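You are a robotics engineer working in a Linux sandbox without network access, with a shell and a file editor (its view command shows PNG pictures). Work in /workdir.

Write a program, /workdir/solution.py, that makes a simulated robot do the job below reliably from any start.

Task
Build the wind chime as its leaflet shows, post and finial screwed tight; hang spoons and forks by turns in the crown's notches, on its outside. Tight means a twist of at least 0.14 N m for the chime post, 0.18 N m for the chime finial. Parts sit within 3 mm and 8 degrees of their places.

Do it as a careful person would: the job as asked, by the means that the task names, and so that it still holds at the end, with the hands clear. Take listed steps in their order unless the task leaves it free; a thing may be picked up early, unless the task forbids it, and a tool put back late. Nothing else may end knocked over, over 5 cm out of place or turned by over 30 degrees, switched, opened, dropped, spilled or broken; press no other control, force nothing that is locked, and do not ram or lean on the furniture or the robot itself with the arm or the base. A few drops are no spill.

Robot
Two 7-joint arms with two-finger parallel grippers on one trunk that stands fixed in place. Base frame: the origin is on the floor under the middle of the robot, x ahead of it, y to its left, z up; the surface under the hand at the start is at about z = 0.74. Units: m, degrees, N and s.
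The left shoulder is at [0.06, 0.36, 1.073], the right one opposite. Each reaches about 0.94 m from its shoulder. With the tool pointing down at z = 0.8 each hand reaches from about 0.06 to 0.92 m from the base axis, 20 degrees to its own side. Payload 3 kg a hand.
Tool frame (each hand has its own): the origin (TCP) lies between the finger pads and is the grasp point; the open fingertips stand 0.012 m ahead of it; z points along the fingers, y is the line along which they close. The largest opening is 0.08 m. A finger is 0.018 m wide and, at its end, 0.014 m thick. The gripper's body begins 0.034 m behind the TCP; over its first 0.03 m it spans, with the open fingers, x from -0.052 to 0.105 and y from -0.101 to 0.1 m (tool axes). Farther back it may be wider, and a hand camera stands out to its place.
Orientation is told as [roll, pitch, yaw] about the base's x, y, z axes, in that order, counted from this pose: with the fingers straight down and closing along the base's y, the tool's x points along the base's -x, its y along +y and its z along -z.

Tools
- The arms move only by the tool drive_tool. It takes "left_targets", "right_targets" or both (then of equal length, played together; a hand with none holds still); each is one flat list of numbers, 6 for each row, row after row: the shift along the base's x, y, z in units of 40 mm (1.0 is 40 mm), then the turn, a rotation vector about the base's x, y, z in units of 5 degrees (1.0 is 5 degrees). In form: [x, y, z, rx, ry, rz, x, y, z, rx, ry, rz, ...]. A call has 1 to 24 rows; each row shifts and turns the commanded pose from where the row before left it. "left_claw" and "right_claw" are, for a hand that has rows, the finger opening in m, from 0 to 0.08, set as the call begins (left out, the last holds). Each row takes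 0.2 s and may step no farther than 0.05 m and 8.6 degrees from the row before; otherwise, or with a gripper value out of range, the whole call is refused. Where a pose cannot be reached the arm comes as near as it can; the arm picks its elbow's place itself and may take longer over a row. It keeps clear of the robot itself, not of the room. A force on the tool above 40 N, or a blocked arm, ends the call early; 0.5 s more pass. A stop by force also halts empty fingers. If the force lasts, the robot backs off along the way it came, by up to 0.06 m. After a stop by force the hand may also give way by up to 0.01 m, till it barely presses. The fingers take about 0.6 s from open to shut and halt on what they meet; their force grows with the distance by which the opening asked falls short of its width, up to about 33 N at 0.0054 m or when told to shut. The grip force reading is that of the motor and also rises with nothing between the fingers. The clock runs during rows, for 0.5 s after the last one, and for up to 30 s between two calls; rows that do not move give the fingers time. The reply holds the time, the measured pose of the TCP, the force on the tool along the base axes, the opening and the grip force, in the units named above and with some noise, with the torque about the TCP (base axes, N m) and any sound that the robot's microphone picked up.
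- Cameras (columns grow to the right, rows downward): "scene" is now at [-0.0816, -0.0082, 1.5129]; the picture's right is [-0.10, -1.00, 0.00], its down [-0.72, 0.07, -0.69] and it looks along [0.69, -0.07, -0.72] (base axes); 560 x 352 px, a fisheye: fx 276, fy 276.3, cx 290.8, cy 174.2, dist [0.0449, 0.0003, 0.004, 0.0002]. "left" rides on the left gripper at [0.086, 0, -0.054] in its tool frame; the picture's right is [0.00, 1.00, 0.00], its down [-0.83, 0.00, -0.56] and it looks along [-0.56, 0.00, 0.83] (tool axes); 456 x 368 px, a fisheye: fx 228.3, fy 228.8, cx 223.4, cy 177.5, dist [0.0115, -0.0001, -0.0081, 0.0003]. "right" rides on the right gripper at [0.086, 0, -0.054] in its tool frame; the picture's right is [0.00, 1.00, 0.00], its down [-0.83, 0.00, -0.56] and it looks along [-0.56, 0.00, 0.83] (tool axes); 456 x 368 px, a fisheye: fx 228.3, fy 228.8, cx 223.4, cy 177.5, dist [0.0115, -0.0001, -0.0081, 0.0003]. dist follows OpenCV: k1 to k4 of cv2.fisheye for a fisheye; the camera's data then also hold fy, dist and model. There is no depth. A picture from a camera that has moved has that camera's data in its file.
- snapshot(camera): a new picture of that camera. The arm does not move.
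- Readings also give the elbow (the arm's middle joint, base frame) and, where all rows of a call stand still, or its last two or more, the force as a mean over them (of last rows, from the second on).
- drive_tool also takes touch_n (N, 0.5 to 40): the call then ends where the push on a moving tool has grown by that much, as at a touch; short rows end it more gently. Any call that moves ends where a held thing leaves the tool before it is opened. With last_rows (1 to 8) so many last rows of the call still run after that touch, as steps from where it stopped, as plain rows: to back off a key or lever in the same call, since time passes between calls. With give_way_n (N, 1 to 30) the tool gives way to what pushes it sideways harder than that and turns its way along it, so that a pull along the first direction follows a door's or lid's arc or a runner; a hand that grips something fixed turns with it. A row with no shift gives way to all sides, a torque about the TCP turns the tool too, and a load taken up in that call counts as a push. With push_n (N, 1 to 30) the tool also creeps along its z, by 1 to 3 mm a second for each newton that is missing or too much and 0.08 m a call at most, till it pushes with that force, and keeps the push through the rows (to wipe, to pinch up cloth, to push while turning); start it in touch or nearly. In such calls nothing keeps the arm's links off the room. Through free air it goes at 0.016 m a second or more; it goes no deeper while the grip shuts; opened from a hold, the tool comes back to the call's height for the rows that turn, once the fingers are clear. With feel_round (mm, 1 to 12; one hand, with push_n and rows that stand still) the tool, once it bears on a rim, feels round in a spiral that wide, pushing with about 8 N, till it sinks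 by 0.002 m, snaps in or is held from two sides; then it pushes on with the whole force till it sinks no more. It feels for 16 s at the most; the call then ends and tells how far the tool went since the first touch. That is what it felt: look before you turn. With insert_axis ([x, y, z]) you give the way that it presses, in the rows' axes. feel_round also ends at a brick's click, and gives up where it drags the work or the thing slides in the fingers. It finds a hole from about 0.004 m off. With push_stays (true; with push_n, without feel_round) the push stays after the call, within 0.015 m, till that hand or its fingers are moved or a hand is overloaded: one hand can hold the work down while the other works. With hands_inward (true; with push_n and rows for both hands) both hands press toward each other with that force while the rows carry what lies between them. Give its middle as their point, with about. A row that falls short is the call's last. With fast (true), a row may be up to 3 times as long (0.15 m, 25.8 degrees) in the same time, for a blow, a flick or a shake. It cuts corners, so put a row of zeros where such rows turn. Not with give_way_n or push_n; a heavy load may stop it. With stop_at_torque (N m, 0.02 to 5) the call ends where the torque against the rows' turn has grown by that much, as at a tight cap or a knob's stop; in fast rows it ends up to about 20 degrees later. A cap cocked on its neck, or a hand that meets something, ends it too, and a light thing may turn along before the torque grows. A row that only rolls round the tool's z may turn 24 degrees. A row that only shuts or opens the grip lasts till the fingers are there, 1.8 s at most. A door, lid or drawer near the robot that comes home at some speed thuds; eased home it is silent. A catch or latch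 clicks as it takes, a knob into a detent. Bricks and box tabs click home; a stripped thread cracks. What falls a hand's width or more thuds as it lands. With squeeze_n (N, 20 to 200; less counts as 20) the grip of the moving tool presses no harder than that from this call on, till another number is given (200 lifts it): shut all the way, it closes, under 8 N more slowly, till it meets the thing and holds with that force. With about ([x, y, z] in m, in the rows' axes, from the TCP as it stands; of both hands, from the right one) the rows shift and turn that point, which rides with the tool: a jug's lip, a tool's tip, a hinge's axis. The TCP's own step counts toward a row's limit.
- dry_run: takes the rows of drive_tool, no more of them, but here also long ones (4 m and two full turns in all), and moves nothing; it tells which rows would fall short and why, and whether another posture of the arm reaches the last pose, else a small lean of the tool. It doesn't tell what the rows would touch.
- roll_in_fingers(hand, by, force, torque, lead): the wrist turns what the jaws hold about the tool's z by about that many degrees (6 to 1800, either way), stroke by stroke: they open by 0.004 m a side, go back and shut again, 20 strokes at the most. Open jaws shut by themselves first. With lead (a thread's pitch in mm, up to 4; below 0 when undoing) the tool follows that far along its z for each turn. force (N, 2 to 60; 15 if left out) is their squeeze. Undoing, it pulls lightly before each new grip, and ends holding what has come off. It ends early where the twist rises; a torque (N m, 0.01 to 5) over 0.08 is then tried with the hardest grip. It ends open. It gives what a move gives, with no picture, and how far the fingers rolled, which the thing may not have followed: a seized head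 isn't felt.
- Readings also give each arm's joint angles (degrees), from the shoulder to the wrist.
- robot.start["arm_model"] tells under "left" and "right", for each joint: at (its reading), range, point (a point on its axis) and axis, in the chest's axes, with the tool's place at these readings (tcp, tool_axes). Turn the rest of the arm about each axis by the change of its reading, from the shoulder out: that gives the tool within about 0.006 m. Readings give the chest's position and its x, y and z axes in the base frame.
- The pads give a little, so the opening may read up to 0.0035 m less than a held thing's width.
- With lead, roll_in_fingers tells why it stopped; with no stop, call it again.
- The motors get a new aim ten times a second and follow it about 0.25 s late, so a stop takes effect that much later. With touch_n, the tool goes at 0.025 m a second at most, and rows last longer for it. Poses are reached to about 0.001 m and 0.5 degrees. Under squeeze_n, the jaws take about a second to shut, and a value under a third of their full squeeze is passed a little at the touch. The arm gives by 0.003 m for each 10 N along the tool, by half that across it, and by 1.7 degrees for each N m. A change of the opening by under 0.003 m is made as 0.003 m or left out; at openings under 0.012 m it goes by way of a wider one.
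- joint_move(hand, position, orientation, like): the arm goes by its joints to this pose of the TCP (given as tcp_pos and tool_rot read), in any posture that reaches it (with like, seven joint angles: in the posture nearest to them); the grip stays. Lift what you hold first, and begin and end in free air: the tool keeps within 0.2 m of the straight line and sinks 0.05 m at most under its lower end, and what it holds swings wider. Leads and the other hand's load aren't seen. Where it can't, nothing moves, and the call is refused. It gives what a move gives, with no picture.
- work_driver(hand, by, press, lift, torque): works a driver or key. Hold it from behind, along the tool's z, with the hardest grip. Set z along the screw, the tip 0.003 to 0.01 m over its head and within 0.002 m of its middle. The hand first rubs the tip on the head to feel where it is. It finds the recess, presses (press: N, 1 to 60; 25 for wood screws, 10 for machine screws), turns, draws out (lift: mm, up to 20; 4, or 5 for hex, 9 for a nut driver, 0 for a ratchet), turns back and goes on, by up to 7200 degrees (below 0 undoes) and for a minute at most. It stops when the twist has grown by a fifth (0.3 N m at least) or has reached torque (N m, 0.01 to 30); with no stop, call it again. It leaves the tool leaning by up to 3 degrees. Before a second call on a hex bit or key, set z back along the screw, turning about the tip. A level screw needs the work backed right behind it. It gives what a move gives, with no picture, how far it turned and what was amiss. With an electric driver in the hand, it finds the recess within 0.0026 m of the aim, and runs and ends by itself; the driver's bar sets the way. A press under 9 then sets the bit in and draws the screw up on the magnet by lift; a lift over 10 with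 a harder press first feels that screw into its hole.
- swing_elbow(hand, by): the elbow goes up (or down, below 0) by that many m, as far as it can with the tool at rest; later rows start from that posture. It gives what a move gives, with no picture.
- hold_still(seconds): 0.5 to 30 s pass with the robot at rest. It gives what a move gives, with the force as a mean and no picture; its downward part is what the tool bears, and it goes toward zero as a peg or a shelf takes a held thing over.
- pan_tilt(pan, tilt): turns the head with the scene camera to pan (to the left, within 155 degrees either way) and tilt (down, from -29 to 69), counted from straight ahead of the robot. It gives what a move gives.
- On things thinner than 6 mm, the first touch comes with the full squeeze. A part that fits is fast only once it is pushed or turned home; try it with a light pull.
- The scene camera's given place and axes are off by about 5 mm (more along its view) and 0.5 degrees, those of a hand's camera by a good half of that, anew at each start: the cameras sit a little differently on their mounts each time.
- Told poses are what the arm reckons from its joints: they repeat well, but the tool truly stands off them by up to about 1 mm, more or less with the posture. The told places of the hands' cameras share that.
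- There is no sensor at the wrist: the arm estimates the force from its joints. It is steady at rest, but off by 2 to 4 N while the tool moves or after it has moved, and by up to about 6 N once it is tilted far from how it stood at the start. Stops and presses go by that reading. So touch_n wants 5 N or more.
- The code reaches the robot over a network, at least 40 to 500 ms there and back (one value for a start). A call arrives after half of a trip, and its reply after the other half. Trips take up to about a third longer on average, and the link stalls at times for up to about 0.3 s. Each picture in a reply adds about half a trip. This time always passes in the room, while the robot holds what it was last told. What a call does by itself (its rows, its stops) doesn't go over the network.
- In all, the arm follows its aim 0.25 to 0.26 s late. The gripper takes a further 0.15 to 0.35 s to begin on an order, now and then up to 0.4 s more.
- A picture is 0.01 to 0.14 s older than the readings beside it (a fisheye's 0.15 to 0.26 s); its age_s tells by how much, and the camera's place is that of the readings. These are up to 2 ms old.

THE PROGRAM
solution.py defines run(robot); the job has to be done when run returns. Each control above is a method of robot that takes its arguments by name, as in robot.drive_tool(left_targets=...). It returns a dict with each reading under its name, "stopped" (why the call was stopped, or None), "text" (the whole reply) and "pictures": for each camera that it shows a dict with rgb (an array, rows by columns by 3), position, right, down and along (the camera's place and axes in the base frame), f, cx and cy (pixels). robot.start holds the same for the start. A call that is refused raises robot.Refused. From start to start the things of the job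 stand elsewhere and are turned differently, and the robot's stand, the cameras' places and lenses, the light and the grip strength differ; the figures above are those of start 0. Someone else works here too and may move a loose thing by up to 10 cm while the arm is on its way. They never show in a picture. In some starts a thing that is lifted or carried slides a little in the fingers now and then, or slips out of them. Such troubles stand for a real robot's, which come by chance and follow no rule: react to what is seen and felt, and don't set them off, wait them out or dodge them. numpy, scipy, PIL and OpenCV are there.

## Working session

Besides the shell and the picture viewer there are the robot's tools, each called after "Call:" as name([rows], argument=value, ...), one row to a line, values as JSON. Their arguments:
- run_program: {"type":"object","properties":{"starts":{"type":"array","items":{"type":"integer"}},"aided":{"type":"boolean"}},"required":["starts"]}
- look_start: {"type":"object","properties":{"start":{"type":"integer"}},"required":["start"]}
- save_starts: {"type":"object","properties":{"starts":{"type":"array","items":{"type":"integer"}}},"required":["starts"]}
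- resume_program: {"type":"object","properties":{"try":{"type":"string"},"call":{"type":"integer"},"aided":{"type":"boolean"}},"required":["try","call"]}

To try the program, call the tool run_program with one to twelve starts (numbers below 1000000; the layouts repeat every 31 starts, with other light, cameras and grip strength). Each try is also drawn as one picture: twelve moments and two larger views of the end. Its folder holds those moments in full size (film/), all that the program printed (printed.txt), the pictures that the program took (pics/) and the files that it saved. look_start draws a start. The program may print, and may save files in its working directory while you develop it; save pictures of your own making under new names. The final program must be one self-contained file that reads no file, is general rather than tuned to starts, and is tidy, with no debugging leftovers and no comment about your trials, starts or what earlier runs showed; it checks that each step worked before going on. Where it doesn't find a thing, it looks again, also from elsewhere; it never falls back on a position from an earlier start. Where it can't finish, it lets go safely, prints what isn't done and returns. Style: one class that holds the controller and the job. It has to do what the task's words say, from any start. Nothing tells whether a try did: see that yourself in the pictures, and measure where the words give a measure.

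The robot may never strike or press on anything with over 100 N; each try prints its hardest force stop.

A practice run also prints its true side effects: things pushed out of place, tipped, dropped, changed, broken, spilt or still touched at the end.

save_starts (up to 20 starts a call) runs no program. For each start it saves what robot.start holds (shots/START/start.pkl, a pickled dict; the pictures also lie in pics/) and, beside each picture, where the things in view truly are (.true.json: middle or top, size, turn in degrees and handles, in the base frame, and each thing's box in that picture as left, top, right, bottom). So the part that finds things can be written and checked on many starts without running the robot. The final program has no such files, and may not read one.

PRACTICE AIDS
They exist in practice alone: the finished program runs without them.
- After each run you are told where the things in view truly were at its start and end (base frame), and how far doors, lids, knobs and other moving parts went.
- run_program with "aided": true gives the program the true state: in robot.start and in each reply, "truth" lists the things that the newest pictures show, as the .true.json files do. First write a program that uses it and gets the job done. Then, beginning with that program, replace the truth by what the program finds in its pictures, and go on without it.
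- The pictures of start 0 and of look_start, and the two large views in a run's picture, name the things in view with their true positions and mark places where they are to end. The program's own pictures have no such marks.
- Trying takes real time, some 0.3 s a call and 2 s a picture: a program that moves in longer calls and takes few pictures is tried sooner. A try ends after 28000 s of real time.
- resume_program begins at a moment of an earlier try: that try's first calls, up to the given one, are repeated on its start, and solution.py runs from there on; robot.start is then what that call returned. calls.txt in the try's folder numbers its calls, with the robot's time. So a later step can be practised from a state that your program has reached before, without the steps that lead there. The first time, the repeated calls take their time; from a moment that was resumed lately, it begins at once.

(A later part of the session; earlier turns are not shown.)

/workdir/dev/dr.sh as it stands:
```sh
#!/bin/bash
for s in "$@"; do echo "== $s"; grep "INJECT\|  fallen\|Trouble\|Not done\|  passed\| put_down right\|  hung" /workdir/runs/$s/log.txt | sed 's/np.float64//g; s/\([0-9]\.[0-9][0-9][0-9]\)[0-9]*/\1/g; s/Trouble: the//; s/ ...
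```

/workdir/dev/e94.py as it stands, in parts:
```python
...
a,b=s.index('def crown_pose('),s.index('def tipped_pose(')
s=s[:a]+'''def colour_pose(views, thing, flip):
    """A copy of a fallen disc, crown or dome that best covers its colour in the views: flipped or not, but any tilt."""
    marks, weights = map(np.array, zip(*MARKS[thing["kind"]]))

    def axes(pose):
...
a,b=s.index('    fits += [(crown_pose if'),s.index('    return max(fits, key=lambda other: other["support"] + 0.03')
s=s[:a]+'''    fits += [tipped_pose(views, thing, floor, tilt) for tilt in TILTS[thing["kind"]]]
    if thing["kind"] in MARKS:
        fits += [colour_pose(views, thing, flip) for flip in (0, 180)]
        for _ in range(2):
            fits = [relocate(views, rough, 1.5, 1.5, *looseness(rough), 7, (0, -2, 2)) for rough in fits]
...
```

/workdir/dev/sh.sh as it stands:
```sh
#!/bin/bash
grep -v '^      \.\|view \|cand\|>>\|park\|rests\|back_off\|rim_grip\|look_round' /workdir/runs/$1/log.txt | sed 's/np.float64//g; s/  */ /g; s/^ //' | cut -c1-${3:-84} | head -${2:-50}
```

Call:
run_program(starts=[130,132,125,129], aided=true)

```text
start 130: the program ran to its end; ended at 642 s after 291 calls; force stops 1, the hardest at 55 N; side effects: none; picture: runs/072_start130/film.png
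truly, at the start (base frame, m): chime foot middle [0.772, -0.114, 0.757], turned 113.0 degrees; clapper disc middle [0.594, 0.221, 0.756], turned -23.0 degrees; copper tube middle [0.775, 0.215, 0.783], turned -90.0 degrees; chime bead middle [0.645, 0.321, 0.75], turned -67.0 degrees; copper crown middle [0.8, 0.09, 0.757], turned -90.0 degrees; chime bead middle [0.681, 0.142, 0.758], turned -108.0 degrees; chime dome middle [0.67, 0.065, 0.761], turned -90.0 degrees; chime spoon middle [0.675, -0.307, 0.831], turned -64.0 degrees; chime fork middle [0.759, -0.298, 0.831], turned -64.0 degrees; chime spoon middle [0.698, -0.356, 0.831], turned -64.0 degrees; chime fork middle [0.783, -0.347, 0.831], turned -64.0 degrees; chime spoon middle [0.722, -0.405, 0.831], turned -64.0 degrees; chime fork middle [0.806, -0.396, 0.831], turned -64.0 degrees; chime spoon middle [0.745, -0.454, 0.831], turned -64.0 degrees; chime fork middle [0.829, -0.444, 0.831], turned -64.0 degrees; chime post middle [0.845, 0.215, 0.864], turned -90.0 degrees
truly, at the end (base frame, m): chime foot middle [0.772, -0.114, 0.757], turned 113.0 degrees; clapper disc middle [0.594, 0.221, 0.756], turned -23.0 degrees; copper tube middle [0.775, 0.215, 0.783], turned -90.0 degrees; chime bead middle [0.645, 0.321, 0.75], turned -67.0 degrees; copper crown middle [0.799, 0.094, 0.757], turned -89.0 degrees; chime bead middle [0.681, 0.142, 0.758], turned -108.0 degrees; chime dome middle [0.67, 0.065, 0.761], turned -90.0 degrees; chime spoon middle [0.572, -0.337, 0.745], turned 6.0 degrees; chime fork middle [0.596, -0.29, 0.754], turned 90.0 degrees; chime spoon middle [0.631, -0.252, 0.831], turned -71.0 degrees; chime fork middle [0.729, -0.27, 0.836], turned -56.0 degrees; chime spoon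 middle [0.661, -0.311, 0.836], turned -54.0 degrees; chime fork middle [0.739, -0.287, 0.831], turned -53.0 degrees; chime spoon middle [0.678, -0.347, 0.831], turned -58.0 degrees; chime fork middle [0.763, -0.336, 0.831], turned -78.0 degrees; chime post middle [0.845, 0.215, 0.864], turned -90.0 degrees
Trouble? found spoon 1 [ 0.667 -0.335  0.817] [ 27. -14.] 1.18
Trouble: the spoon 1 has turned in the fingers
Trouble? found spoon 1 [0.832 0.103 0.748] [-160.   85.] 0.68
Trouble: the left hand misses the spoon 1
Trouble? result spoon 1 False [0.832 0.103 0.748] 132
Trouble? found fork 1 [ 0.717 -0.269  0.818] [ 24. -17.] 0.92
Trouble: the right hand met something
Trouble: 'fork 1'
Trouble? result fork 1 False [ 0.572 -0.337  0.741] 72

END cpu 171

start 132: the program ran to its end; ended at 366 s after 161 calls; force stops 0; side effects: none; picture: runs/072_start132/film.png
truly, at the start (base frame, m): chime foot middle [0.771, -0.024, 0.757], turned -60.0 degrees; clapper disc middle [0.592, 0.292, 0.756], turned 14.0 degrees; copper tube middle [0.775, 0.315, 0.783], turned -90.0 degrees; chime bead middle [0.688, 0.401, 0.75], turned 133.0 degrees; copper crown middle [0.8, 0.19, 0.757], turned -90.0 degrees; chime bead middle [0.618, 0.428, 0.75], turned 60.0 degrees; chime dome middle [0.67, 0.165, 0.761], turned -90.0 degrees; chime spoon middle [0.733, -0.225, 0.831], turned -109.0 degrees; chime fork middle [0.799, -0.277, 0.831], turned -109.0 degrees; chime spoon middle [0.715, -0.276, 0.831], turned -109.0 degrees; chime fork middle [0.782, -0.328, 0.831], turned -109.0 degrees; chime spoon middle [0.698, -0.327, 0.831], turned -109.0 degrees; chime fork middle [0.764, -0.379, 0.831], turned -109.0 degrees; chime spoon middle [0.68,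 -0.378, 0.831], turned -109.0 degrees; chime fork middle [0.746, -0.43, 0.831], turned -109.0 degrees; chime post middle [0.845, 0.315, 0.864], turned -90.0 degrees
truly, at the end (base frame, m): chime foot middle [0.771, -0.024, 0.757], turned -60.0 degrees; clapper disc middle [0.592, 0.292, 0.756], turned 14.0 degrees; copper tube middle [0.775, 0.315, 0.783], turned -90.0 degrees; chime bead middle [0.688, 0.401, 0.75], turned 133.0 degrees; copper crown middle [0.8, 0.19, 0.757], turned -90.0 degrees; chime bead middle [0.618, 0.428, 0.75], turned 60.0 degrees; chime dome middle [0.67, 0.165, 0.761], turned -90.0 degrees; chime spoon middle [0.809, -0.293, 0.753], turned -164.0 degrees; chime fork middle [0.862, -0.337, 0.816], turned -108.0 degrees; chime spoon middle [0.797, -0.319, 0.831], turned -105.0 degrees; chime fork middle [0.863, -0.373, 0.831], turned -98.0 degrees; chime spoon middle [0.778, -0.369, 0.831], turned -106.0 degrees; chime fork middle [0.844, -0.422, 0.831], turned -116.0 degrees; chime spoon middle [0.761, -0.42, 0.831], turned -108.0 degrees; chime fork middle [0.825, -0.474, 0.831], turned -110.0 degrees; chime post middle [0.845, 0.315, 0.864], turned -90.0 degrees
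Trouble? found spoon 1 [ 0.718 -0.207  0.819] [-19. -17.] 1.07
Trouble: 'spoon 1'
Trouble? result spoon 1 False [ 0.71  -0.206  0.833] 31
Trouble? found fork 1 [ 0.724 -0.24   0.76 ] [-78. -88.] 1.09
Trouble: 'fork 1'
Trouble: 'fork 1'
Trouble? result fork 1 False [ 0.724 -0.24   0.76 ] 37

END cpu 84

start 125: the program ran to its end; ended at 634 s after 322 calls; force stops 0; side effects: none; picture: runs/072_start125/film.png
truly, at the start (base frame, m): chime foot middle [0.782, -0.082, 0.757], turned -112.0 degrees; clapper disc middle [0.64, 0.245, 0.756], turned -90.0 degrees; copper tube middle [0.775, 0.265, 0.783], turned -90.0 degrees; chime bead middle [0.601, 0.356, 0.75], turned -62.0 degrees; copper crown middle [0.8, 0.14, 0.757], turned -90.0 degrees; chime bead middle [0.558, 0.167, 0.75], turned -101.0 degrees; chime dome middle [0.67, 0.115, 0.761], turned -90.0 degrees; chime spoon middle [0.66, -0.266, 0.831], turned -84.0 degrees; chime fork middle [0.743, -0.285, 0.831], turned -84.0 degrees; chime spoon middle [0.666, -0.319, 0.831], turned -84.0 degrees; chime fork middle [0.748, -0.339, 0.831], turned -84.0 degrees; chime spoon middle [0.671, -0.373, 0.831], turned -84.0 degrees; chime fork middle [0.754, -0.392, 0.831], turned -84.0 degrees; chime spoon middle [0.677, -0.427, 0.831], turned -84.0 degrees; chime fork middle [0.76, -0.446, 0.831], turned -84.0 degrees; chime post middle [0.845, 0.265, 0.864], turned -90.0 degrees
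truly, at the end (base frame, m): chime foot middle [0.853, -0.078, 0.757], turned -112.0 degrees; clapper disc middle [0.64, 0.245, 0.756], turned -90.0 degrees; copper tube middle [0.775, 0.265, 0.783], turned -90.0 degrees; chime bead middle [0.601, 0.356, 0.75], turned -62.0 degrees; copper crown middle [0.8, 0.14, 0.757], turned -90.0 degrees; chime bead middle [0.558, 0.167, 0.75], turned -101.0 degrees; chime dome middle [0.67, 0.115, 0.761], turned -90.0 degrees; chime spoon middle [0.572, -0.19, 0.751], turned -132.0 degrees; chime fork middle [0.629, -0.311, 0.816], turned -80.0 degrees; chime spoon middle [0.57, -0.377, 0.831], turned -84.0 degrees; chime fork middle [0.65, -0.395, 0.831], turned -84.0 degrees; chime spoon middle [0.574, -0.43, 0.831], turned -84.0 degrees; chime fork middle [0.656, -0.449, 0.831], turned -83.0 degrees; chime spoon middle [0.581, -0.484, 0.831], turned -85.0 degrees; chime fork middle [0.663, -0.503, 0.831], turned -84.0 degrees; chime post middle [0.845, 0.265, 0.864], turned -90.0 degrees
Trouble? found spoon 1 [ 0.644 -0.288  0.817] [  7. -14.] 1.13
Trouble: the spoon 1 has turned in the fingers
Trouble? found spoon 1 [ 0.73  -0.281  0.82 ] [-0. -7.] 0.8
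Trouble: 'spoon 1'
Trouble? result spoon 1 False [ 0.73  -0.281  0.82 ] 130
Trouble? found fork 1 [ 0.529 -0.426  0.738] [-88.  88.] 0.64
Trouble: the fork 1 is out of reach
Trouble: 'fork 1'
Trouble? result fork 1 False [ 0.529 -0.426  0.738] 81

END cpu 163

start 129: the program ran to its end; ended at 582 s after 246 calls; force stops 0; side effects: none; picture: runs/072_start129/film.png
truly, at the start (base frame, m): chime foot middle [0.763, -0.027, 0.757], turned 87.0 degrees; clapper disc middle [0.596, 0.314, 0.756], turned -95.0 degrees; copper tube middle [0.772, 0.337, 0.783], turned -75.0 degrees; chime bead middle [0.672, 0.237, 0.758], turned 16.0 degrees; copper crown middle [0.827, 0.222, 0.757], turned -75.0 degrees; chime bead middle [0.716, 0.298, 0.758], turned -102.0 degrees; chime dome middle [0.708, 0.165, 0.761], turned -75.0 degrees; chime spoon middle [0.715, -0.178, 0.831], turned -95.0 degrees; chime fork middle [0.793, -0.212, 0.831], turned -95.0 degrees; chime spoon middle [0.711, -0.231, 0.831], turned -95.0 degrees; chime fork middle [0.788, -0.266, 0.831], turned -95.0 degrees; chime spoon middle [0.706, -0.285, 0.831], turned -95.0 degrees; chime fork middle [0.783, -0.32, 0.831], turned -95.0 degrees; chime spoon middle [0.701, -0.339, 0.831], turned -95.0 degrees; chime fork middle [0.779, -0.374, 0.831], turned -95.0 degrees; chime post middle [0.839, 0.355, 0.864], turned -75.0 degrees
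truly, at the end (base frame, m): chime foot middle [0.763, -0.027, 0.757], turned 87.0 degrees; clapper disc middle [0.596, 0.314, 0.756], turned -95.0 degrees; copper tube middle [0.772, 0.337, 0.783], turned -75.0 degrees; chime bead middle [0.672, 0.237, 0.758], turned 16.0 degrees; copper crown middle [0.827, 0.222, 0.757], turned -75.0 degrees; chime bead middle [0.716, 0.298, 0.758], turned -102.0 degrees; chime dome middle [0.708, 0.165, 0.761], turned -75.0 degrees; chime spoon middle [0.569, -0.281, 0.745], turned 171.0 degrees; chime fork middle [0.682, -0.23, 0.815], turned -96.0 degrees; chime spoon middle [0.615, -0.288, 0.831], turned -84.0 degrees; chime fork middle [0.692, -0.321, 0.831], turned -93.0 degrees; chime spoon middle [0.611, -0.341, 0.831], turned -95.0 degrees; chime fork middle [0.687, -0.376, 0.831], turned -91.0 degrees; chime spoon middle [0.607, -0.395, 0.831], turned -95.0 degrees; chime fork middle [0.683, -0.43, 0.831], turned -93.0 degrees; chime post middle [0.839, 0.355, 0.864], turned -75.0 degrees
Trouble? found spoon 1 [ 0.695 -0.198  0.818] [ -3. -14.] 1.15
Trouble: the spoon 1 has turned in the fingers
Trouble? found spoon 1 [ 0.775 -0.262  0.822] [-8. -7.] 0.7
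Trouble: 'spoon 1'
Trouble? result spoon 1 False [ 0.775 -0.262  0.822] 134
Trouble? found fork 1 [ 0.569 -0.281  0.739] [-99.  84.] 1.15
Trouble: the fork 1 is out of reach
Trouble: 'fork 1'
Trouble? result fork 1 False [ 0.569 -0.281  0.739] 20

END cpu 138
```

```bash
cd /workdir; for s in 130 132 125 129; do echo == $s; grep -A22 "  pinch right" runs/072_start$s/log.txt | grep -v "park\|joint r" | sed 's/np.float64//g; s/  */ /g; s/ q .*//' | cut -c1-150 | head -21; done; grep -A22 "  pinch right" runs/072_start130/log.txt | grep -v "park\|joint r" | sed 's/np.float64//g; s/  */ /g; s/ q .*//' | cut -c1-150 | tail -21;  grep -A14 "Trouble: 'spoon 1'" runs/072_start132/log.txt | cut -c1-160
```

```text
== 130
 pinch right (array([-0. , -0. , -0.004]), 0.0023) 0.018 [ 0.6815 -0.3284 0.8871] ((-62.9764190043326), 0)
 .83 drive r t159 [0.6746, -0.3396, 1.0702] [0.1, 0.1, 54.5] F [0.2, 0.6, 1.4] Tz -0.13 w 0.0797 0.1
 .84 drive r t161 [0.5003, -0.3406, 1.07] [0.2, -0.1, -0.2] F [1.3, 0.5, 0.7] Tz -0.06 w 0.0797 0.1
 .86 drive r t166 [0.6815, -0.3278, 1.0496] [-0.1, 0.2, -63.1] F [0.1, 1.0, 0.4] Tz -0.14 w 0.0178 0.0
 .87 drive r t166 [0.6802, -0.328, 1.027] [0.0, 0.2, -63.0] F [0.2, 1.0, 0.8] Tz -0.08 w 0.0178 0.0
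 .88 drive r t168 [0.6822, -0.3285, 1.0274] [0.0, 0.2, -63.0] F [-0.4, 1.3, 0.6] Tz -0.13 w 0.0178 0.1
 #88 raise_elbow right
 .89 drive r t170 [0.6814, -0.3285, 0.9168] [0.0, 0.2, -63.0] F [0.8, 0.4, -0.1] Tz -0.03 w 0.0178 0.1
 .90 drive r t172 [0.6814, -0.3286, 0.8879] [0.0, 0.2, -63.0] F [-0.2, 0.7, 1.5] Tz -0.12 w 0.0178 0.1
 .91 drive r t173 [0.6815, -0.3286, 0.8869] [0.0, 0.2, -63.0] F [-0.3, 0.3, 1.4] Tz -0.15 w 0.0178 0.1
 #91 shut right spoon 1
 .92 drive r t179 [0.6814, -0.3288, 0.8871] [-0.2, 0.1, -62.8] F [-0.3, 0.7, 2.2] Tz -0.34 w 0.005 30.2
 #92 draw_out right .
 .93 drive r t182 [0.6591, -0.3397, 0.8922] [0.0, 0.2, -62.5] F [0.7, 1.1, 0.5] Tz -0.14 w 0.0013 29.8
Trouble: the spoon 1 has turned in the fingers
#94 recover
 #94 back_off left
 #94 back_off right
 .95 drive r t186 [0.6591, -0.3398, 0.9223] [0.0, 0.2, -62.5] F [0.8, 0.6, -0.8] Tz -0.2 w 0.0013 30.3
--
 pinch right (array([-0. , -0. , -0.004]), 0.0023) 0.018 [ 0.7348 -0.2642 0.8881] ((-65.68017829961049), 10)
== 132
 pinch right (array([-0. , -0. , -0.004]), 0.0023) 0.018 [ 0.7345 -0.2156 0.8867] ((71.3381016890486), 0)
 .86 drive r t178 [0.7206, -0.2165, 1.0707] [0.2, 0.1, 10.4] F [0.1, -1.1, -1.6] Tz -0.05 w 0.0797 0.1
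 .87 drive r t180 [0.4999, -0.3404, 1.0693] [-0.2, -0.1, -0.1] F [-0.1, -0.8, -0.7] Tz 0.03 w 0.0797 0.0
 .89 drive r t185 [0.7344, -0.2153, 1.0498] [-0.1, 0.2, 71.7] F [1.0, -0.2, -1.3] Tz 0.02 w 0.018 0.0
 .90 drive r t186 [0.7346, -0.2158, 1.0266] [-0.1, 0.1, 71.2] F [-0.8, 0.7, 0.9] Tz 0.08 w 0.018 0.0
 .91 drive r t187 [0.7346, -0.2158, 1.0268] [-0.1, 0.1, 71.2] F [-0.8, 0.7, 1.1] Tz 0.09 w 0.018 0.1
 #91 raise_elbow right
 .92 drive r t189 [0.7345, -0.216, 0.9168] [0.3, -0.2, 71.2] F [0.5, -1.8, 0.1] Tz 0.08 w 0.018 0.2
 .93 drive r t192 [0.7344, -0.2156, 0.8869] [0.0, 0.2, 71.2] F [0.0, -2.5, -0.3] Tz 0.03 w 0.018 0.1
 #93 shut right spoon 1
 .94 drive r t199 [0.7345, -0.2155, 0.8878] [0.1, 0.2, 71.1] F [0.0, -2.7, 1.9] Tz -0.08 w 0.0048 30.9
 #94 draw_out right .
 .95 drive r t201 [0.7106, -0.2083, 0.8916] [0.1, 0.2, 71.4] F [0.1, -1.9, -2.7] Tz 0.1 w 0.0046 31.3
 .96 drive r t203 [0.7106, -0.209, 0.9047] [0.0, 0.2, 71.2] F [-0.1, -1.0, -3.3] Tz -0.13 w 0.0 23.1
Trouble: the spoon 1 slipped out of the fingers
#97 recover
 #97 back_off left
 #97 back_off right
== 125
 pinch right (array([-0. , -0. , -0.004]), 0.0023) 0.018 [ 0.66 -0.287 0.8868] ((-82.5438411449522), 0)
 .94 drive r t173 [0.6492, -0.2959, 1.0698] [-0.2, 0.0, 34.7] F [-1.0, -0.4, 0.7] Tz -0.12 w 0.0801 0.0
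 .95 drive r t174 [0.4998, -0.3393, 1.0693] [0.0, -0.3, -0.1] F [0.3, 0.5, 1.8] Tz 0.0 w 0.0801 0.0
 .97 drive r t179 [0.6599, -0.2867, 1.05] [0.4, -0.3, -82.8] F [-1.3, 0.0, -1.7] Tz -0.11 w 0.0185 0.1
 .98 drive r t180 [0.6599, -0.2872, 1.027] [-0.1, -0.2, -82.8] F [0.2, -0.3, 1.3] Tz 0.13 w 0.0185 0.1
 .99 drive r t181 [0.6599, -0.2871, 1.027] [-0.1, -0.2, -82.8] F [0.2, -0.3, 1.2] Tz 0.14 w 0.0185 0.0
 #99 raise_elbow right
 .100 drive r t183 [0.6604, -0.2869, 0.9162] [-0.1, 0.2, -82.7] F [0.2, -0.7, -1.0] Tz -0.02 w 0.0185 0.1
 .101 drive r t185 [0.6597, -0.2874, 0.8874] [-0.1, 0.2, -82.7] F [-1.7, 1.5, 0.7] Tz 0.03 w 0.0185 0.0
 .102 drive r t186 [0.6599, -0.2862, 0.8864] [-0.1, 0.2, -82.7] F [-2.6, -1.4, 1.5] Tz -0.12 w 0.0185 0.0
 .103 drive r t187 [0.6597, -0.2875, 0.8866] [-0.1, 0.2, -82.7] F [-2.3, -1.3, 1.3] Tz -0.15 w 0.0185 0.0
 .104 drive r t188 [0.6596, -0.2875, 0.8866] [-0.1, 0.2, -82.7] F [-2.2, -1.3, 1.3] Tz -0.15 w 0.0185 0.0
 #104 shut right spoon 1
 .105 drive r t195 [0.6596, -0.2876, 0.8867] [-0.2, 0.2, -83.1] F [-2.0, -1.7, 1.0] Tz -0.44 w 0.0048 30.2
 #105 draw_out right .
 .106 drive r t197 [0.6342, -0.2885, 0.8924] [0.0, 0.2, -82.7] F [-0.6, 1.3, -0.5] Tz -0.12 w 0.0011 30.1
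Trouble: the spoon 1 has turned in the fingers
#107 recover
 #107 back_off left
 #107 back_off right
== 129
 pinch right (array([-0. , -0. , -0.004]), 0.0023) 0.018 [ 0.7108 -0.1997 0.8874] ((86.75400530485243), 0)
 .88 drive r t187 [0.6981, -0.2046, 1.0695] [-0.3, 0.2, 21.3] F [0.7, -1.5, -0.6] Tz -0.06 w 0.0799 0.0
 .89 drive r t189 [0.5001, -0.3405, 1.07] [-0.1, 0.0, -0.1] F [0.3, -0.8, -0.6] Tz -0.1 w 0.0799 0.1
 .91 drive r t194 [0.7111, -0.1985, 1.0499] [-0.4, 0.3, 86.6] F [0.6, -1.7, -2.1] Tz -0.08 w 0.0178 0.1
 .92 drive r t196 [0.7109, -0.2002, 1.0274] [0.1, -0.1, 87.0] F [1.0, -1.5, -0.6] Tz -0.18 w 0.0178 0.0
 .93 drive r t197 [0.711, -0.2002, 1.0274] [0.1, -0.1, 87.0] F [1.0, -1.6, -0.6] Tz -0.17 w 0.0178 0.1
 #93 raise_elbow right
 .94 drive r t199 [0.7106, -0.199, 0.9176] [0.1, -0.1, 87.0] F [-0.1, -0.9, 0.2] Tz -0.02 w 0.0178 0.0
 .95 drive r t202 [0.711, -0.1999, 0.8871] [0.1, -0.1, 87.0] F [1.4, -2.5, 0.7] Tz 0.07 w 0.0178 0.0
 #95 shut right spoon 1
 .96 drive r t208 [0.7108, -0.2, 0.8873] [0.2, -0.1, 86.6] F [1.4, -3.0, 1.1] Tz -0.14 w 0.0049 20.9
 #96 draw_out right .
 .97 drive r t211 [0.6856, -0.1976, 0.8931] [0.1, -0.1, 87.0] F [1.9, -2.2, 0.0] Tz -0.06 w 0.0014 21.1
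 .98 drive r t213 [0.6855, -0.1975, 0.9048] [0.1, -0.1, 87.0] F [0.8, -1.3, -1.1] Tz -0.14 w 0.0013 21.5
Trouble: the spoon 1 has turned in the fingers
#99 recover
 #99 back_off left
 #99 back_off right
 .100 drive r t217 [0.6856, -0.1976, 0.9345] [0.1, -0.1, 87.0] F [-0.3, -0.7, -0.5] Tz -0.14 w 0.0013 20.9
--
 pinch right (array([-0. , -0. , -0.004]), 0.0023) 0.018 [ 0.7348 -0.2642 0.8881] ((-65.68017829961049), 10)
 .252 drive r t540 [0.6892, -0.3693, 1.0698] [-0.1, 0.2, 47.8] F [1.4, 1.0, 0.2] Tz -0.08 w 0.08 0.0
 .253 drive r t542 [0.4995, -0.3404, 1.0699] [0.3, -0.5, 0.1] F [1.2, 0.5, 1.6] Tz -0.13 w 0.08 0.1
 .255 drive r t546 [0.7246, -0.241, 1.049] [-0.4, -10.0, -65.5] F [1.1, -0.4, 0.9] Tz -0.07 w 0.0184 0.0
 .256 drive r t547 [0.7251, -0.2431, 1.0272] [0.2, -9.9, -65.6] F [0.2, 0.9, 0.3] Tz 0.04 w 0.0184 0.1
 .257 drive r t548 [0.725, -0.2412, 1.0259] [-0.1, -10.2, -65.5] F [0.5, 0.2, -0.5] Tz 0.13 w 0.0184 0.1
 #257 raise_elbow right
 .258 drive r t550 [0.7324, -0.2594, 0.9176] [-0.1, -10.2, -65.5] F [1.6, -0.2, -0.1] Tz -0.13 w 0.0184 0.1
 .259 drive r t552 [0.7346, -0.2637, 0.888] [0.1, -9.9, -65.6] F [1.4, -0.2, 1.1] Tz -0.15 w 0.0184 0.1
 .260 drive r t553 [0.7347, -0.2647, 0.8885] [0.1, -9.8, -65.6] F [1.1, -0.1, 1.2] Tz -0.25 w 0.0184 0.0
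 .261 drive r t554 [0.7347, -0.2647, 0.8884] [0.1, -9.8, -65.6] F [1.0, 0.0, 1.2] Tz -0.25 w 0.0184 0.0
 .262 drive r t555 [0.7347, -0.2637, 0.8879] [0.1, -9.8, -65.6] F [1.0, -0.4, 0.7] Tz -0.28 w 0.0184 0.1
 #262 shut right fork 1
 .263 drive r t562 [0.7348, -0.2636, 0.8884] [0.0, -9.7, -65.2] F [2.1, 0.1, 1.9] Tz -0.11 w 0.0048 29.9
 #263 draw_out right .
 .264 drive r t564 [0.7121, -0.2748, 0.8931] [0.0, -9.8, -65.4] F [2.4, 0.4, -0.6] Tz 0.0 w 0.0045 30.0
 .265 drive r t566 [0.7124, -0.2751, 0.9044] [0.0, -9.8, -65.5] F [1.7, 0.4, -2.8] Tz -0.05 w 0.0045 29.7
 .266 drive r t568 [0.7124, -0.2751, 0.9046] [0.1, -9.8, -65.5] F [1.7, 0.8, -2.6] Tz -0.05 w 0.0045 30.6
 #266 put_down right [0.7722, -0.1137, 0.74]
 .267 drive r t571 [0.7123, -0.2748, 1.0412] [0.1, -9.9, -65.6] F [1.7, -0.2, 0.1] Tz -0.15 w 0.0013 29.9
Trouble: 'spoon 1'
Traceback (most recent call last):
  File "solution.py", line 2524, in _script
    c.recover() if again else c.find_lost()
    ~~~~~~~~~^^
  File "solution.py", line 2473, in f
    try: return old(self, *a, **k)
                ~~~^^^^^^^^^^^^^^^
  File "solution.py", line 2396, in recover
    self.find_lost()
    ~~~~~~~~~~~~~~^^
  File "solution.py", line 2473, in f
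    try: return old(self, *a, **k)
                ~~~^^^^^^^^^^^^^^^
  File "solution.py", line 2363, in find_lost
```

```bash
cd /workdir; for s in 130 125 129 132; do echo == $s; dev/sh.sh 072_start$s 300 130 | sed -n '/draw_out/,$p' | grep -v "^File\|~~\|try: \|^c\.\|^self\.\|^Traceback" | head -42; done;  grep -A16 "#9[5-9] put_down" runs/072_start130/log.txt | grep "drive" | sed 's/np.float64//g; s/  */ /g; s/ q .*//' | cut -c1-150
```

```text
== 130
#92 draw_out right .
Trouble: the spoon 1 has turned in the fingers
#94 recover
#95 put_down right [0.7722, -0.1137, 0.74]
#97 raise_elbow right
#101 release right
#106 find_lost
#106 search right spoon 1
#106 find_fallen spoon 1
#113 fallen_pieces spoon 1 [0.5885, -0.3193, 0.74] 0.2
guess [ 0.5887 -0.3305 0.7533] 0.79 ((63.49664062308216), (88.12726626580793))
#113 look_at_piece .
#125 fallen_pieces spoon 1 [0.5887, -0.3305, 0.7533] 0.04
fallen [(array([ 0.5907, -0.3355, 0.7444]), np.float32(0.63), ((-95.65281879679777), (89.02428969073115)))]
guess [ 0.7172 -0.2539 0.8219] 0.77 ((19.875634600804204), (-6.961131267918635))
#125 look_at_piece .
#133 fallen_pieces spoon 1 [0.7172, -0.2539, 0.8219] 0.04
fallen [(array([ 0.7494, -0.3 , 0.8189]), (0.65), ((32.02823584626846), (-9.621058107543547)))]
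guess [ 0.7486 -0.3004 0.8177] 0.76 ((20.330349251221293), (-10.202579752599638))
#133 look_at_piece .
#142 fallen_pieces spoon 1 [0.7486, -0.3004, 0.8177] 0.04
fallen [(array([ 0.7479, -0.3009, 0.8205]), (0.58), ((21.340355657139597), (-9.364874439040033)))]
#154 fallen_pieces spoon 1 [0.5885, -0.3193, 0.74] 0.5
guess [0.8124 0.0186 0.7487] 0.93 ((-12.128503790057266), (86.87074349545824))
#154 look_at_piece .
#167 fallen_pieces spoon 1 [0.8124, 0.0186, 0.7487] 0.04
fallen [(array([0.8505, 0.0455, 0.7501]), np.float32(0.59), ((-139.70864465478897), (83.2128685167214)))]
guess [0.7887 0.0833 0.7496] 0.83 ((-151.10366100867216), (-86.61000340141204))
#167 look_at_piece .
#177 fallen_pieces spoon 1 [0.7887, 0.0833, 0.7496] 0.04
fallen [(array([0.8317, 0.1028, 0.7482]), np.float32(0.68), ((-160.31575601372566), (84.97386377353071)))]
guess [ 0.7419 -0.3034 0.8211] 0.73 ((24.19830130218449), (-20.381373592393466))
#177 look_at_piece .
#186 fallen_pieces spoon 1 [0.7419, -0.3034, 0.8211] 0.04
fallen [(array([ 0.7702, -0.3498, 0.8237]), (0.61), ((27.187251677816235), (-8.305264509374355)))]
Trouble? found spoon 1 [0.832 0.103 0.748] [-160. 85.] 0.68
#186 pick_up spoon 1
#186 fetch spoon 1 [0.7722, -0.1137, 0.74]
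#186 pinch_ways spoon 1
pinch left (array([ 0.004, 0. , -0.07 ]), 0.005) 0.020251018712181094 [0.8296 0.1017 0.7631] ((9.684243986274339), 12)
#192 raise_elbow left
#197 shut left spoon 1
== 125
#105 draw_out right .
Trouble: the spoon 1 has turned in the fingers
#107 recover
#108 put_down right [0.8518, -0.0769, 0.7371]
#111 raise_elbow right
#116 release right
#121 find_lost
#121 search right spoon 1
#121 find_fallen spoon 1
#128 fallen_pieces spoon 1 [0.567, -0.2036, 0.74] 0.2
guess [ 0.7157 -0.2269 0.8187] 0.9 ((0.34561946549291633), (-17.299570117396566))
#128 look_at_piece .
#137 fallen_pieces spoon 1 [0.7157, -0.2269, 0.8187] 0.04
fallen [(array([ 0.7253, -0.2819, 0.8184]), (0.52), ((1.1994103216623273), (-15.711642891261775)))]
guess [ 0.7243 -0.2824 0.8206] 0.77 ((0.10306864815817107), (-16.390668594726236))
#137 look_at_piece .
#145 fallen_pieces spoon 1 [0.7243, -0.2824, 0.8206] 0.04
fallen [(array([ 0.7299, -0.281 , 0.8187]), (0.63), ((-7.409923345720259), (-9.06954247221705)))]
guess [ 0.5686 -0.1936 0.7516] 0.74 ((-138.3923815303258), (-88.55079693459939))
#145 look_at_piece .
#155 fallen_pieces spoon 1 [0.5686, -0.1936, 0.7516] 0.04
fallen [(array([ 0.5637, -0.1956, 0.7422]), np.float32(0.52), ((-140.47790493157822), (91.04722588608469)))]
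#167 fallen_pieces spoon 1 [0.567, -0.2036, 0.74] 0.5
guess [ 0.7268 -0.2821 0.8256] 1.01 ((-4.052525032626718), (-2.3689586940460696))
#167 look_at_piece .
#175 fallen_pieces spoon 1 [0.7268, -0.2821, 0.8256] 0.04
fallen [(array([ 0.7299, -0.2811, 0.8198]), (0.8), ((-0.48297813981432114), (-7.208913914167605)))]
guess [ 0.7169 -0.225 0.8167] 0.83 ((-16.639243472718505), (-3.513594467403323))
#175 look_at_piece .
#183 fallen_pieces spoon 1 [0.7169, -0.225, 0.8167] 0.04
fallen [(array([ 0.7318, -0.2785, 0.8172]), (0.55), ((-2.770239150518293), (-9.08758899770027)))]
guess [ 0.7309 -0.3361 0.8229] 0.83 ((0.5248508324985153), (-6.644121847485348))
#183 look_at_piece .
#190 fallen_pieces spoon 1 [0.7309, -0.3361, 0.8229] 0.04
fallen [(array([ 0.732 , -0.2806, 0.8142]), (0.7), ((-1.6767357704611356), (-9.283973851231993)))]
Trouble? found spoon 1 [ 0.73 -0.281 0.82 ] [-0. -7.] 0.8
#190 pick_up spoon 1
#190 fetch spoon 1 [0.8518, -0.0769, 0.7371]
#190 pinch_ways spoon 1
#190 top_pinches spoon 1
#190 clear_rack spoon 1
#190 rail_grip [-0.0953, -0.055, 0.0]
== 129
#96 draw_out right .
Trouble: the spoon 1 has turned in the fingers
#99 recover
#100 put_down right [0.7635, -0.0275, 0.74]
#102 raise_elbow right
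#106 release right
#111 find_lost
#111 search right spoon 1
#111 find_fallen spoon 1
#118 fallen_pieces spoon 1 [0.6107, -0.2882, 0.74] 0.2
guess [ 0.6111 -0.2737 0.75 ] 0.84 ((-68.41130059435211), (-94.87893737040918))
#118 look_at_piece .
#129 fallen_pieces spoon 1 [0.6111, -0.2737, 0.75] 0.04
fallen [(array([ 0.6145, -0.2799, 0.7489]), np.float32(0.67), ((-69.58507072654533), (-90.78422981978453)))]
guess [ 0.7652 -0.3703 0.8247] 0.79 ((-12.162047629148447), (-10.585769673080879))
#129 look_at_piece .
#137 fallen_pieces spoon 1 [0.7652, -0.3703, 0.8247] 0.04
fallen [(array([ 0.7667, -0.3687, 0.8212]), (0.66), ((-7.070119618255973), (-9.234731918368476)))]
guess [ 0.7716 -0.3174 0.8233] 0.78 ((-10.067134646083176), (-11.635171712450546))
#137 look_at_piece .
#145 fallen_pieces spoon 1 [0.7716, -0.3174, 0.8233] 0.04
fallen [(array([ 0.7792, -0.2625, 0.8167]), (0.64), ((-4.37910493833607), (-9.922191741094641)))]
#157 fallen_pieces spoon 1 [0.6107, -0.2882, 0.74] 0.5
guess [ 0.7833 -0.2106 0.8235] 1.0 ((-5.067016599381148), (-11.434431836521396))
#157 look_at_piece .
#166 fallen_pieces spoon 1 [0.7833, -0.2106, 0.8235] 0.04
fallen [(array([ 0.7755, -0.2621, 0.8222]), (0.7), ((-8.380833249930703), (-7.487728196648157)))]
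guess [0.8035 0.1912 0.7621] 0.99 ((-133.34187036141563), (-86.00194724179704))
#166 look_at_piece .
#179 fallen_pieces spoon 1 [0.8035, 0.1912, 0.7621] 0.04
fallen [(array([0.8322, 0.2205, 0.7485]), np.float32(0.65), ((-4.836773578430879), (82.99237551272414)))]
guess [ 0.7677 -0.1509 0.8154] 0.88 ((-5.144930670996359), (-20.423164225917358))
#179 look_at_piece .
#187 fallen_pieces spoon 1 [0.7677, -0.1509, 0.8154] 0.04
fallen [(array([ 0.7776, -0.2083, 0.8196]), (0.57), ((-12.439839893874705), (-15.270953348200683)))]
Trouble? found spoon 1 [ 0.775 -0.262 0.822] [-8. -7.] 0.7
#187 pick_up spoon 1
#187 fetch spoon 1 [0.7635, -0.0275, 0.74]
#187 pinch_ways spoon 1
#187 top_pinches spoon 1
#187 clear_rack spoon 1
#187 rail_grip [-0.0953, -0.055, 0.0]
== 132
#94 draw_out right .
Trouble: the spoon 1 slipped out of the fingers
#97 recover
#100 find_lost
#100 find_hanging spoon 1
Trouble: 'spoon 1'
found = "laid" not in self.things[name] and self.find_hanging(name)
for goal in (self.hung_at(name), in_rack(self.things["rack"], name)):
crown, yaw = self.things["crown"], self.notches[name]
KeyError: 'spoon 1'

Trouble? result spoon 1 False [ 0.71 -0.206 0.833] 31
#100 recover
#100 find_lost
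#100 grasp right fork 1 .
#100 close_in right fork 1 .
#100 study fork 1 right
close fork 1 [ 0.7874 -0.275 0.898 ] [-0.019 0.021 1. ] 0.3
#104 search right fork 1
#109 close_in right fork 1 .
#109 study fork 1 right
close fork 1 [ 0.7765 -0.2676 0.8977] [-0.012 0.002 1. ] 0.62
close fork 1 [ 0.7777 -0.2678 0.8956] [-0.006 0.004 1. ] 0.6
close fork 1 [ 0.7766 -0.2671 0.8988] [-0.005 0.007 1. ] 0.6
#117 shut right fork 1
#122 release right
#124 find_lost
#124 search right fork 1
#124 find_fallen fork 1
#131 fallen_pieces fork 1 [0.7667, -0.2842, 0.74] 0.2
guess [ 0.7248 -0.2397 0.7599] 1.1 ((-78.72578198389729), (-88.5298352711831))
#131 look_at_piece .
#140 fallen_pieces fork 1 [0.7248, -0.2397, 0.7599] 0.04
fallen [(array([ 0.7245, -0.2398, 0.7597]), np.float32(1.09), ((-78.29874200547725), (-88.12067455997294)))]
guess [ 0.7686 -0.2839 0.8147] 0.86 ((-27.00572529382994), (-11.433111912234713))
guess [ 0.7714 -0.4851 0.7459] 0.68 ((-88.03761285863436), (70.49849447055166))
Trouble? found fork 1 [ 0.724 -0.24 0.76 ] [-78. -88.] 1.09
#140 pick_up fork 1
#140 fetch fork 1 [0.7709, -0.0246, 0.7401]
#140 pinch_ways fork 1
#140 clear_rack fork 1
#140 rail_grip [0.0953, -0.055, 0.0]
 .96 drive r t188 [0.6593, -0.3397, 0.982] [0.0, 0.2, -62.5] F [0.2, 0.8, -0.4] Tz -0.16 w 0.0013 30.0
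 .97 drive r t192 [0.5882, -0.3703, 0.9805] [-0.2, 45.8, -91.4] F [-0.1, 1.6, 0.9] Tz -0.05 w 0.0013 30.2
 .98 drive r t194 [0.5879, -0.3705, 0.8705] [-0.2, 45.8, -91.4] F [-0.3, 2.9, 1.3] Tz -0.19 w 0.0013 29.7
 .99 drive r t197 [0.5881, -0.3717, 0.846] [0.0, 46.3, -91.3] F [-0.7, 1.6, 2.4] Tz -0.17 w 0.0013 30.4
 .100 drive r t199 [0.5873, -0.3714, 0.8381] [0.0, 46.4, -91.2] F [-1.0, 1.2, 2.4] Tz -0.23 w 0.0013 30.4
 .101 drive r t200 [0.5879, -0.3715, 0.8394] [0.0, 46.3, -91.3] F [-0.6, 1.8, 1.6] Tz -0.24 w 0.0013 29.7
 .102 drive r t202 [0.5879, -0.3715, 0.8394] [0.0, 46.3, -91.3] F [-0.5, 1.7, 1.8] Tz -0.24 w 0.0152 0.0
 .103 drive r t204 [0.5875, -0.3714, 0.8795] [-0.1, 46.3, -91.3] F [-0.3, 1.5, 0.2] Tz -0.1 w 0.0152 0.0
 .104 drive r t206 [0.5878, -0.3714, 1.0703] [0.2, 46.1, -91.3] F [0.0, 0.4, 1.8] Tz -0.18 w 0.0152 0.0
 .105 drive r t210 [0.4994, -0.3408, 1.0706] [-0.1, 0.1, 0.0] F [0.8, -0.6, 1.2] Tz -0.23 w 0.0152 0.1
```

```bash
cd /workdir; cat dev/sheet.py; for s in 130 125 129; do echo $s $(grep -n snapshot runs/072_start$s/calls.txt | awk '{print $1}' | cut -d: -f2 | sed -n 20,40p | tr '\n' ' '); done; grep "view \|look_at_piece\|fallen_pieces" runs/072_start125/log.txt | sed -n 22,48p | cut -c1-90
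```

```text
import sys,cv2,numpy as np,glob,json
run=sys.argv[1]; ns=[int(a) for a in sys.argv[2:]]; L=[]
for n in ns:
    f=glob.glob('/workdir/runs/%s/pics/%03d_*.png'%(run,n))[0]
    im=np.ascontiguousarray(cv2.imread(f)[::-1,::-1]); cv2.putText(im,str(n),(5,20),0,0.7,(0,255,255),2); L.append(im)
while len(L)%3: L.append(0*L[0])
cv2.imwrite('/workdir/tmp/a.png',np.vstack([np.hstack(L[i:i+3]) for i in range(0,len(L),3)]))
130 74 77 80 82 109 111 113 117 121 125 128 130 133 136 139 142 148 151 154 160 162
125 81 83 85 88 91 93 124 126 128 131 134 137 140 143 145 148 151 155 161 164 167
129 78 81 84 87 114 116 118 122 126 129 132 134 137 140 142 145 151 154 157 160 163
      view 21
   #85 fallen_pieces spoon 1 [0.636, -0.287, 0.74] 0.2
   #85 look_at_piece .
      view 22
      view 23
      view 24
   #93 fallen_pieces spoon 1 [0.6449, -0.288, 0.818] 0.04
      view 25
      view 26
      view 27
    #128 fallen_pieces spoon 1 [0.567, -0.2036, 0.74] 0.2
    #128 look_at_piece .
      view 28
      view 29
      view 30
    #137 fallen_pieces spoon 1 [0.7157, -0.2269, 0.8187] 0.04
    #137 look_at_piece .
      view 31
      view 32
      view 33
    #145 fallen_pieces spoon 1 [0.7243, -0.2824, 0.8206] 0.04
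    #145 look_at_piece .
      view 34
      view 35
      view 36
    #155 fallen_pieces spoon 1 [0.5686, -0.1936, 0.7516] 0.04
      view 37
```

```bash
cd /workdir; python3 dev/sheet.py 072_start125 148 151 155; cp tmp/a.png tmp/a1.png; python3 dev/sheet.py 072_start130 117 121 125; cp tmp/a.png tmp/a2.png; python3 dev/sheet.py 072_start129 122 126 129; python3 -c "
import cv2,numpy as np
cv2.imwrite('tmp/a.png',np.vstack([cv2.imread('tmp/'+f) for f in ('a1.png','a2.png','a.png')]))"; ls runs/072_start125/ | tr '\n' ' '; cat dev/r.py; sed -n 1,60p dev/log.py 2>/dev/null | grep -n "pkl"
```

```text
calls.txt film film.png log.txt pics printed.txt solution.py state_0.pkl state_107.pkl state_190.pkl state_208.pkl state_211.pkl state_239.pkl state_241.pkl state_319.pkl state_322.pkl state_41.pkl state_60.pkl state_76.pkl state_78.pkl state_93.pkl views00.pkl views01.pkl from v import *
def views(run):
    L=sum((pickle.load(open(f,'rb')) for f in sorted(glob.glob(f'/workdir/runs/{run}/views*.pkl'))),[])
    for r in L:
        for t in list(r['things'].values())+list(r['held'].values()): t['shape']=SHAPES[t['kind'].split("'")[0]]
    return L
def mk(r,mount=None):
    v=make_view(r['pic'],r['tcp'],r['tool'],r['width'],mount or r['mount'],r['cloth']); v['raw']=r['pic']['rgb']; return v
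def tru(r,n): return [t for t in r['truth'] or [] if n in t['name']]
def raw(r,k=1): return cv2.resize(np.ascontiguousarray(r['pic']['rgb'][::-1,::-1,::-1]),None,fx=k,fy=k)Traceback (most recent call last):
  File "/workdir/dev/sheet.py", line 4, in <module>
    f=glob.glob('/workdir/runs/%s/pics/%03d_*.png'%(run,n))[0]
      ~~~~~~~~~~~~~~~~~~~~~~~~~~~~~~~~~~~~~~~~~~~~~~~~~~~~~^^^
IndexError: list index out of range
Traceback (most recent call last):
  File "/workdir/dev/sheet.py", line 4, in <module>
    f=glob.glob('/workdir/runs/%s/pics/%03d_*.png'%(run,n))[0]
      ~~~~~~~~~~~~~~~~~~~~~~~~~~~~~~~~~~~~~~~~~~~~~~~~~~~~~^^^
IndexError: list index out of range
Traceback (most recent call last):
  File "/workdir/dev/sheet.py", line 4, in <module>
    f=glob.glob('/workdir/runs/%s/pics/%03d_*.png'%(run,n))[0]
      ~~~~~~~~~~~~~~~~~~~~~~~~~~~~~~~~~~~~~~~~~~~~~~~~~~~~~^^^
IndexError: list index out of range
```

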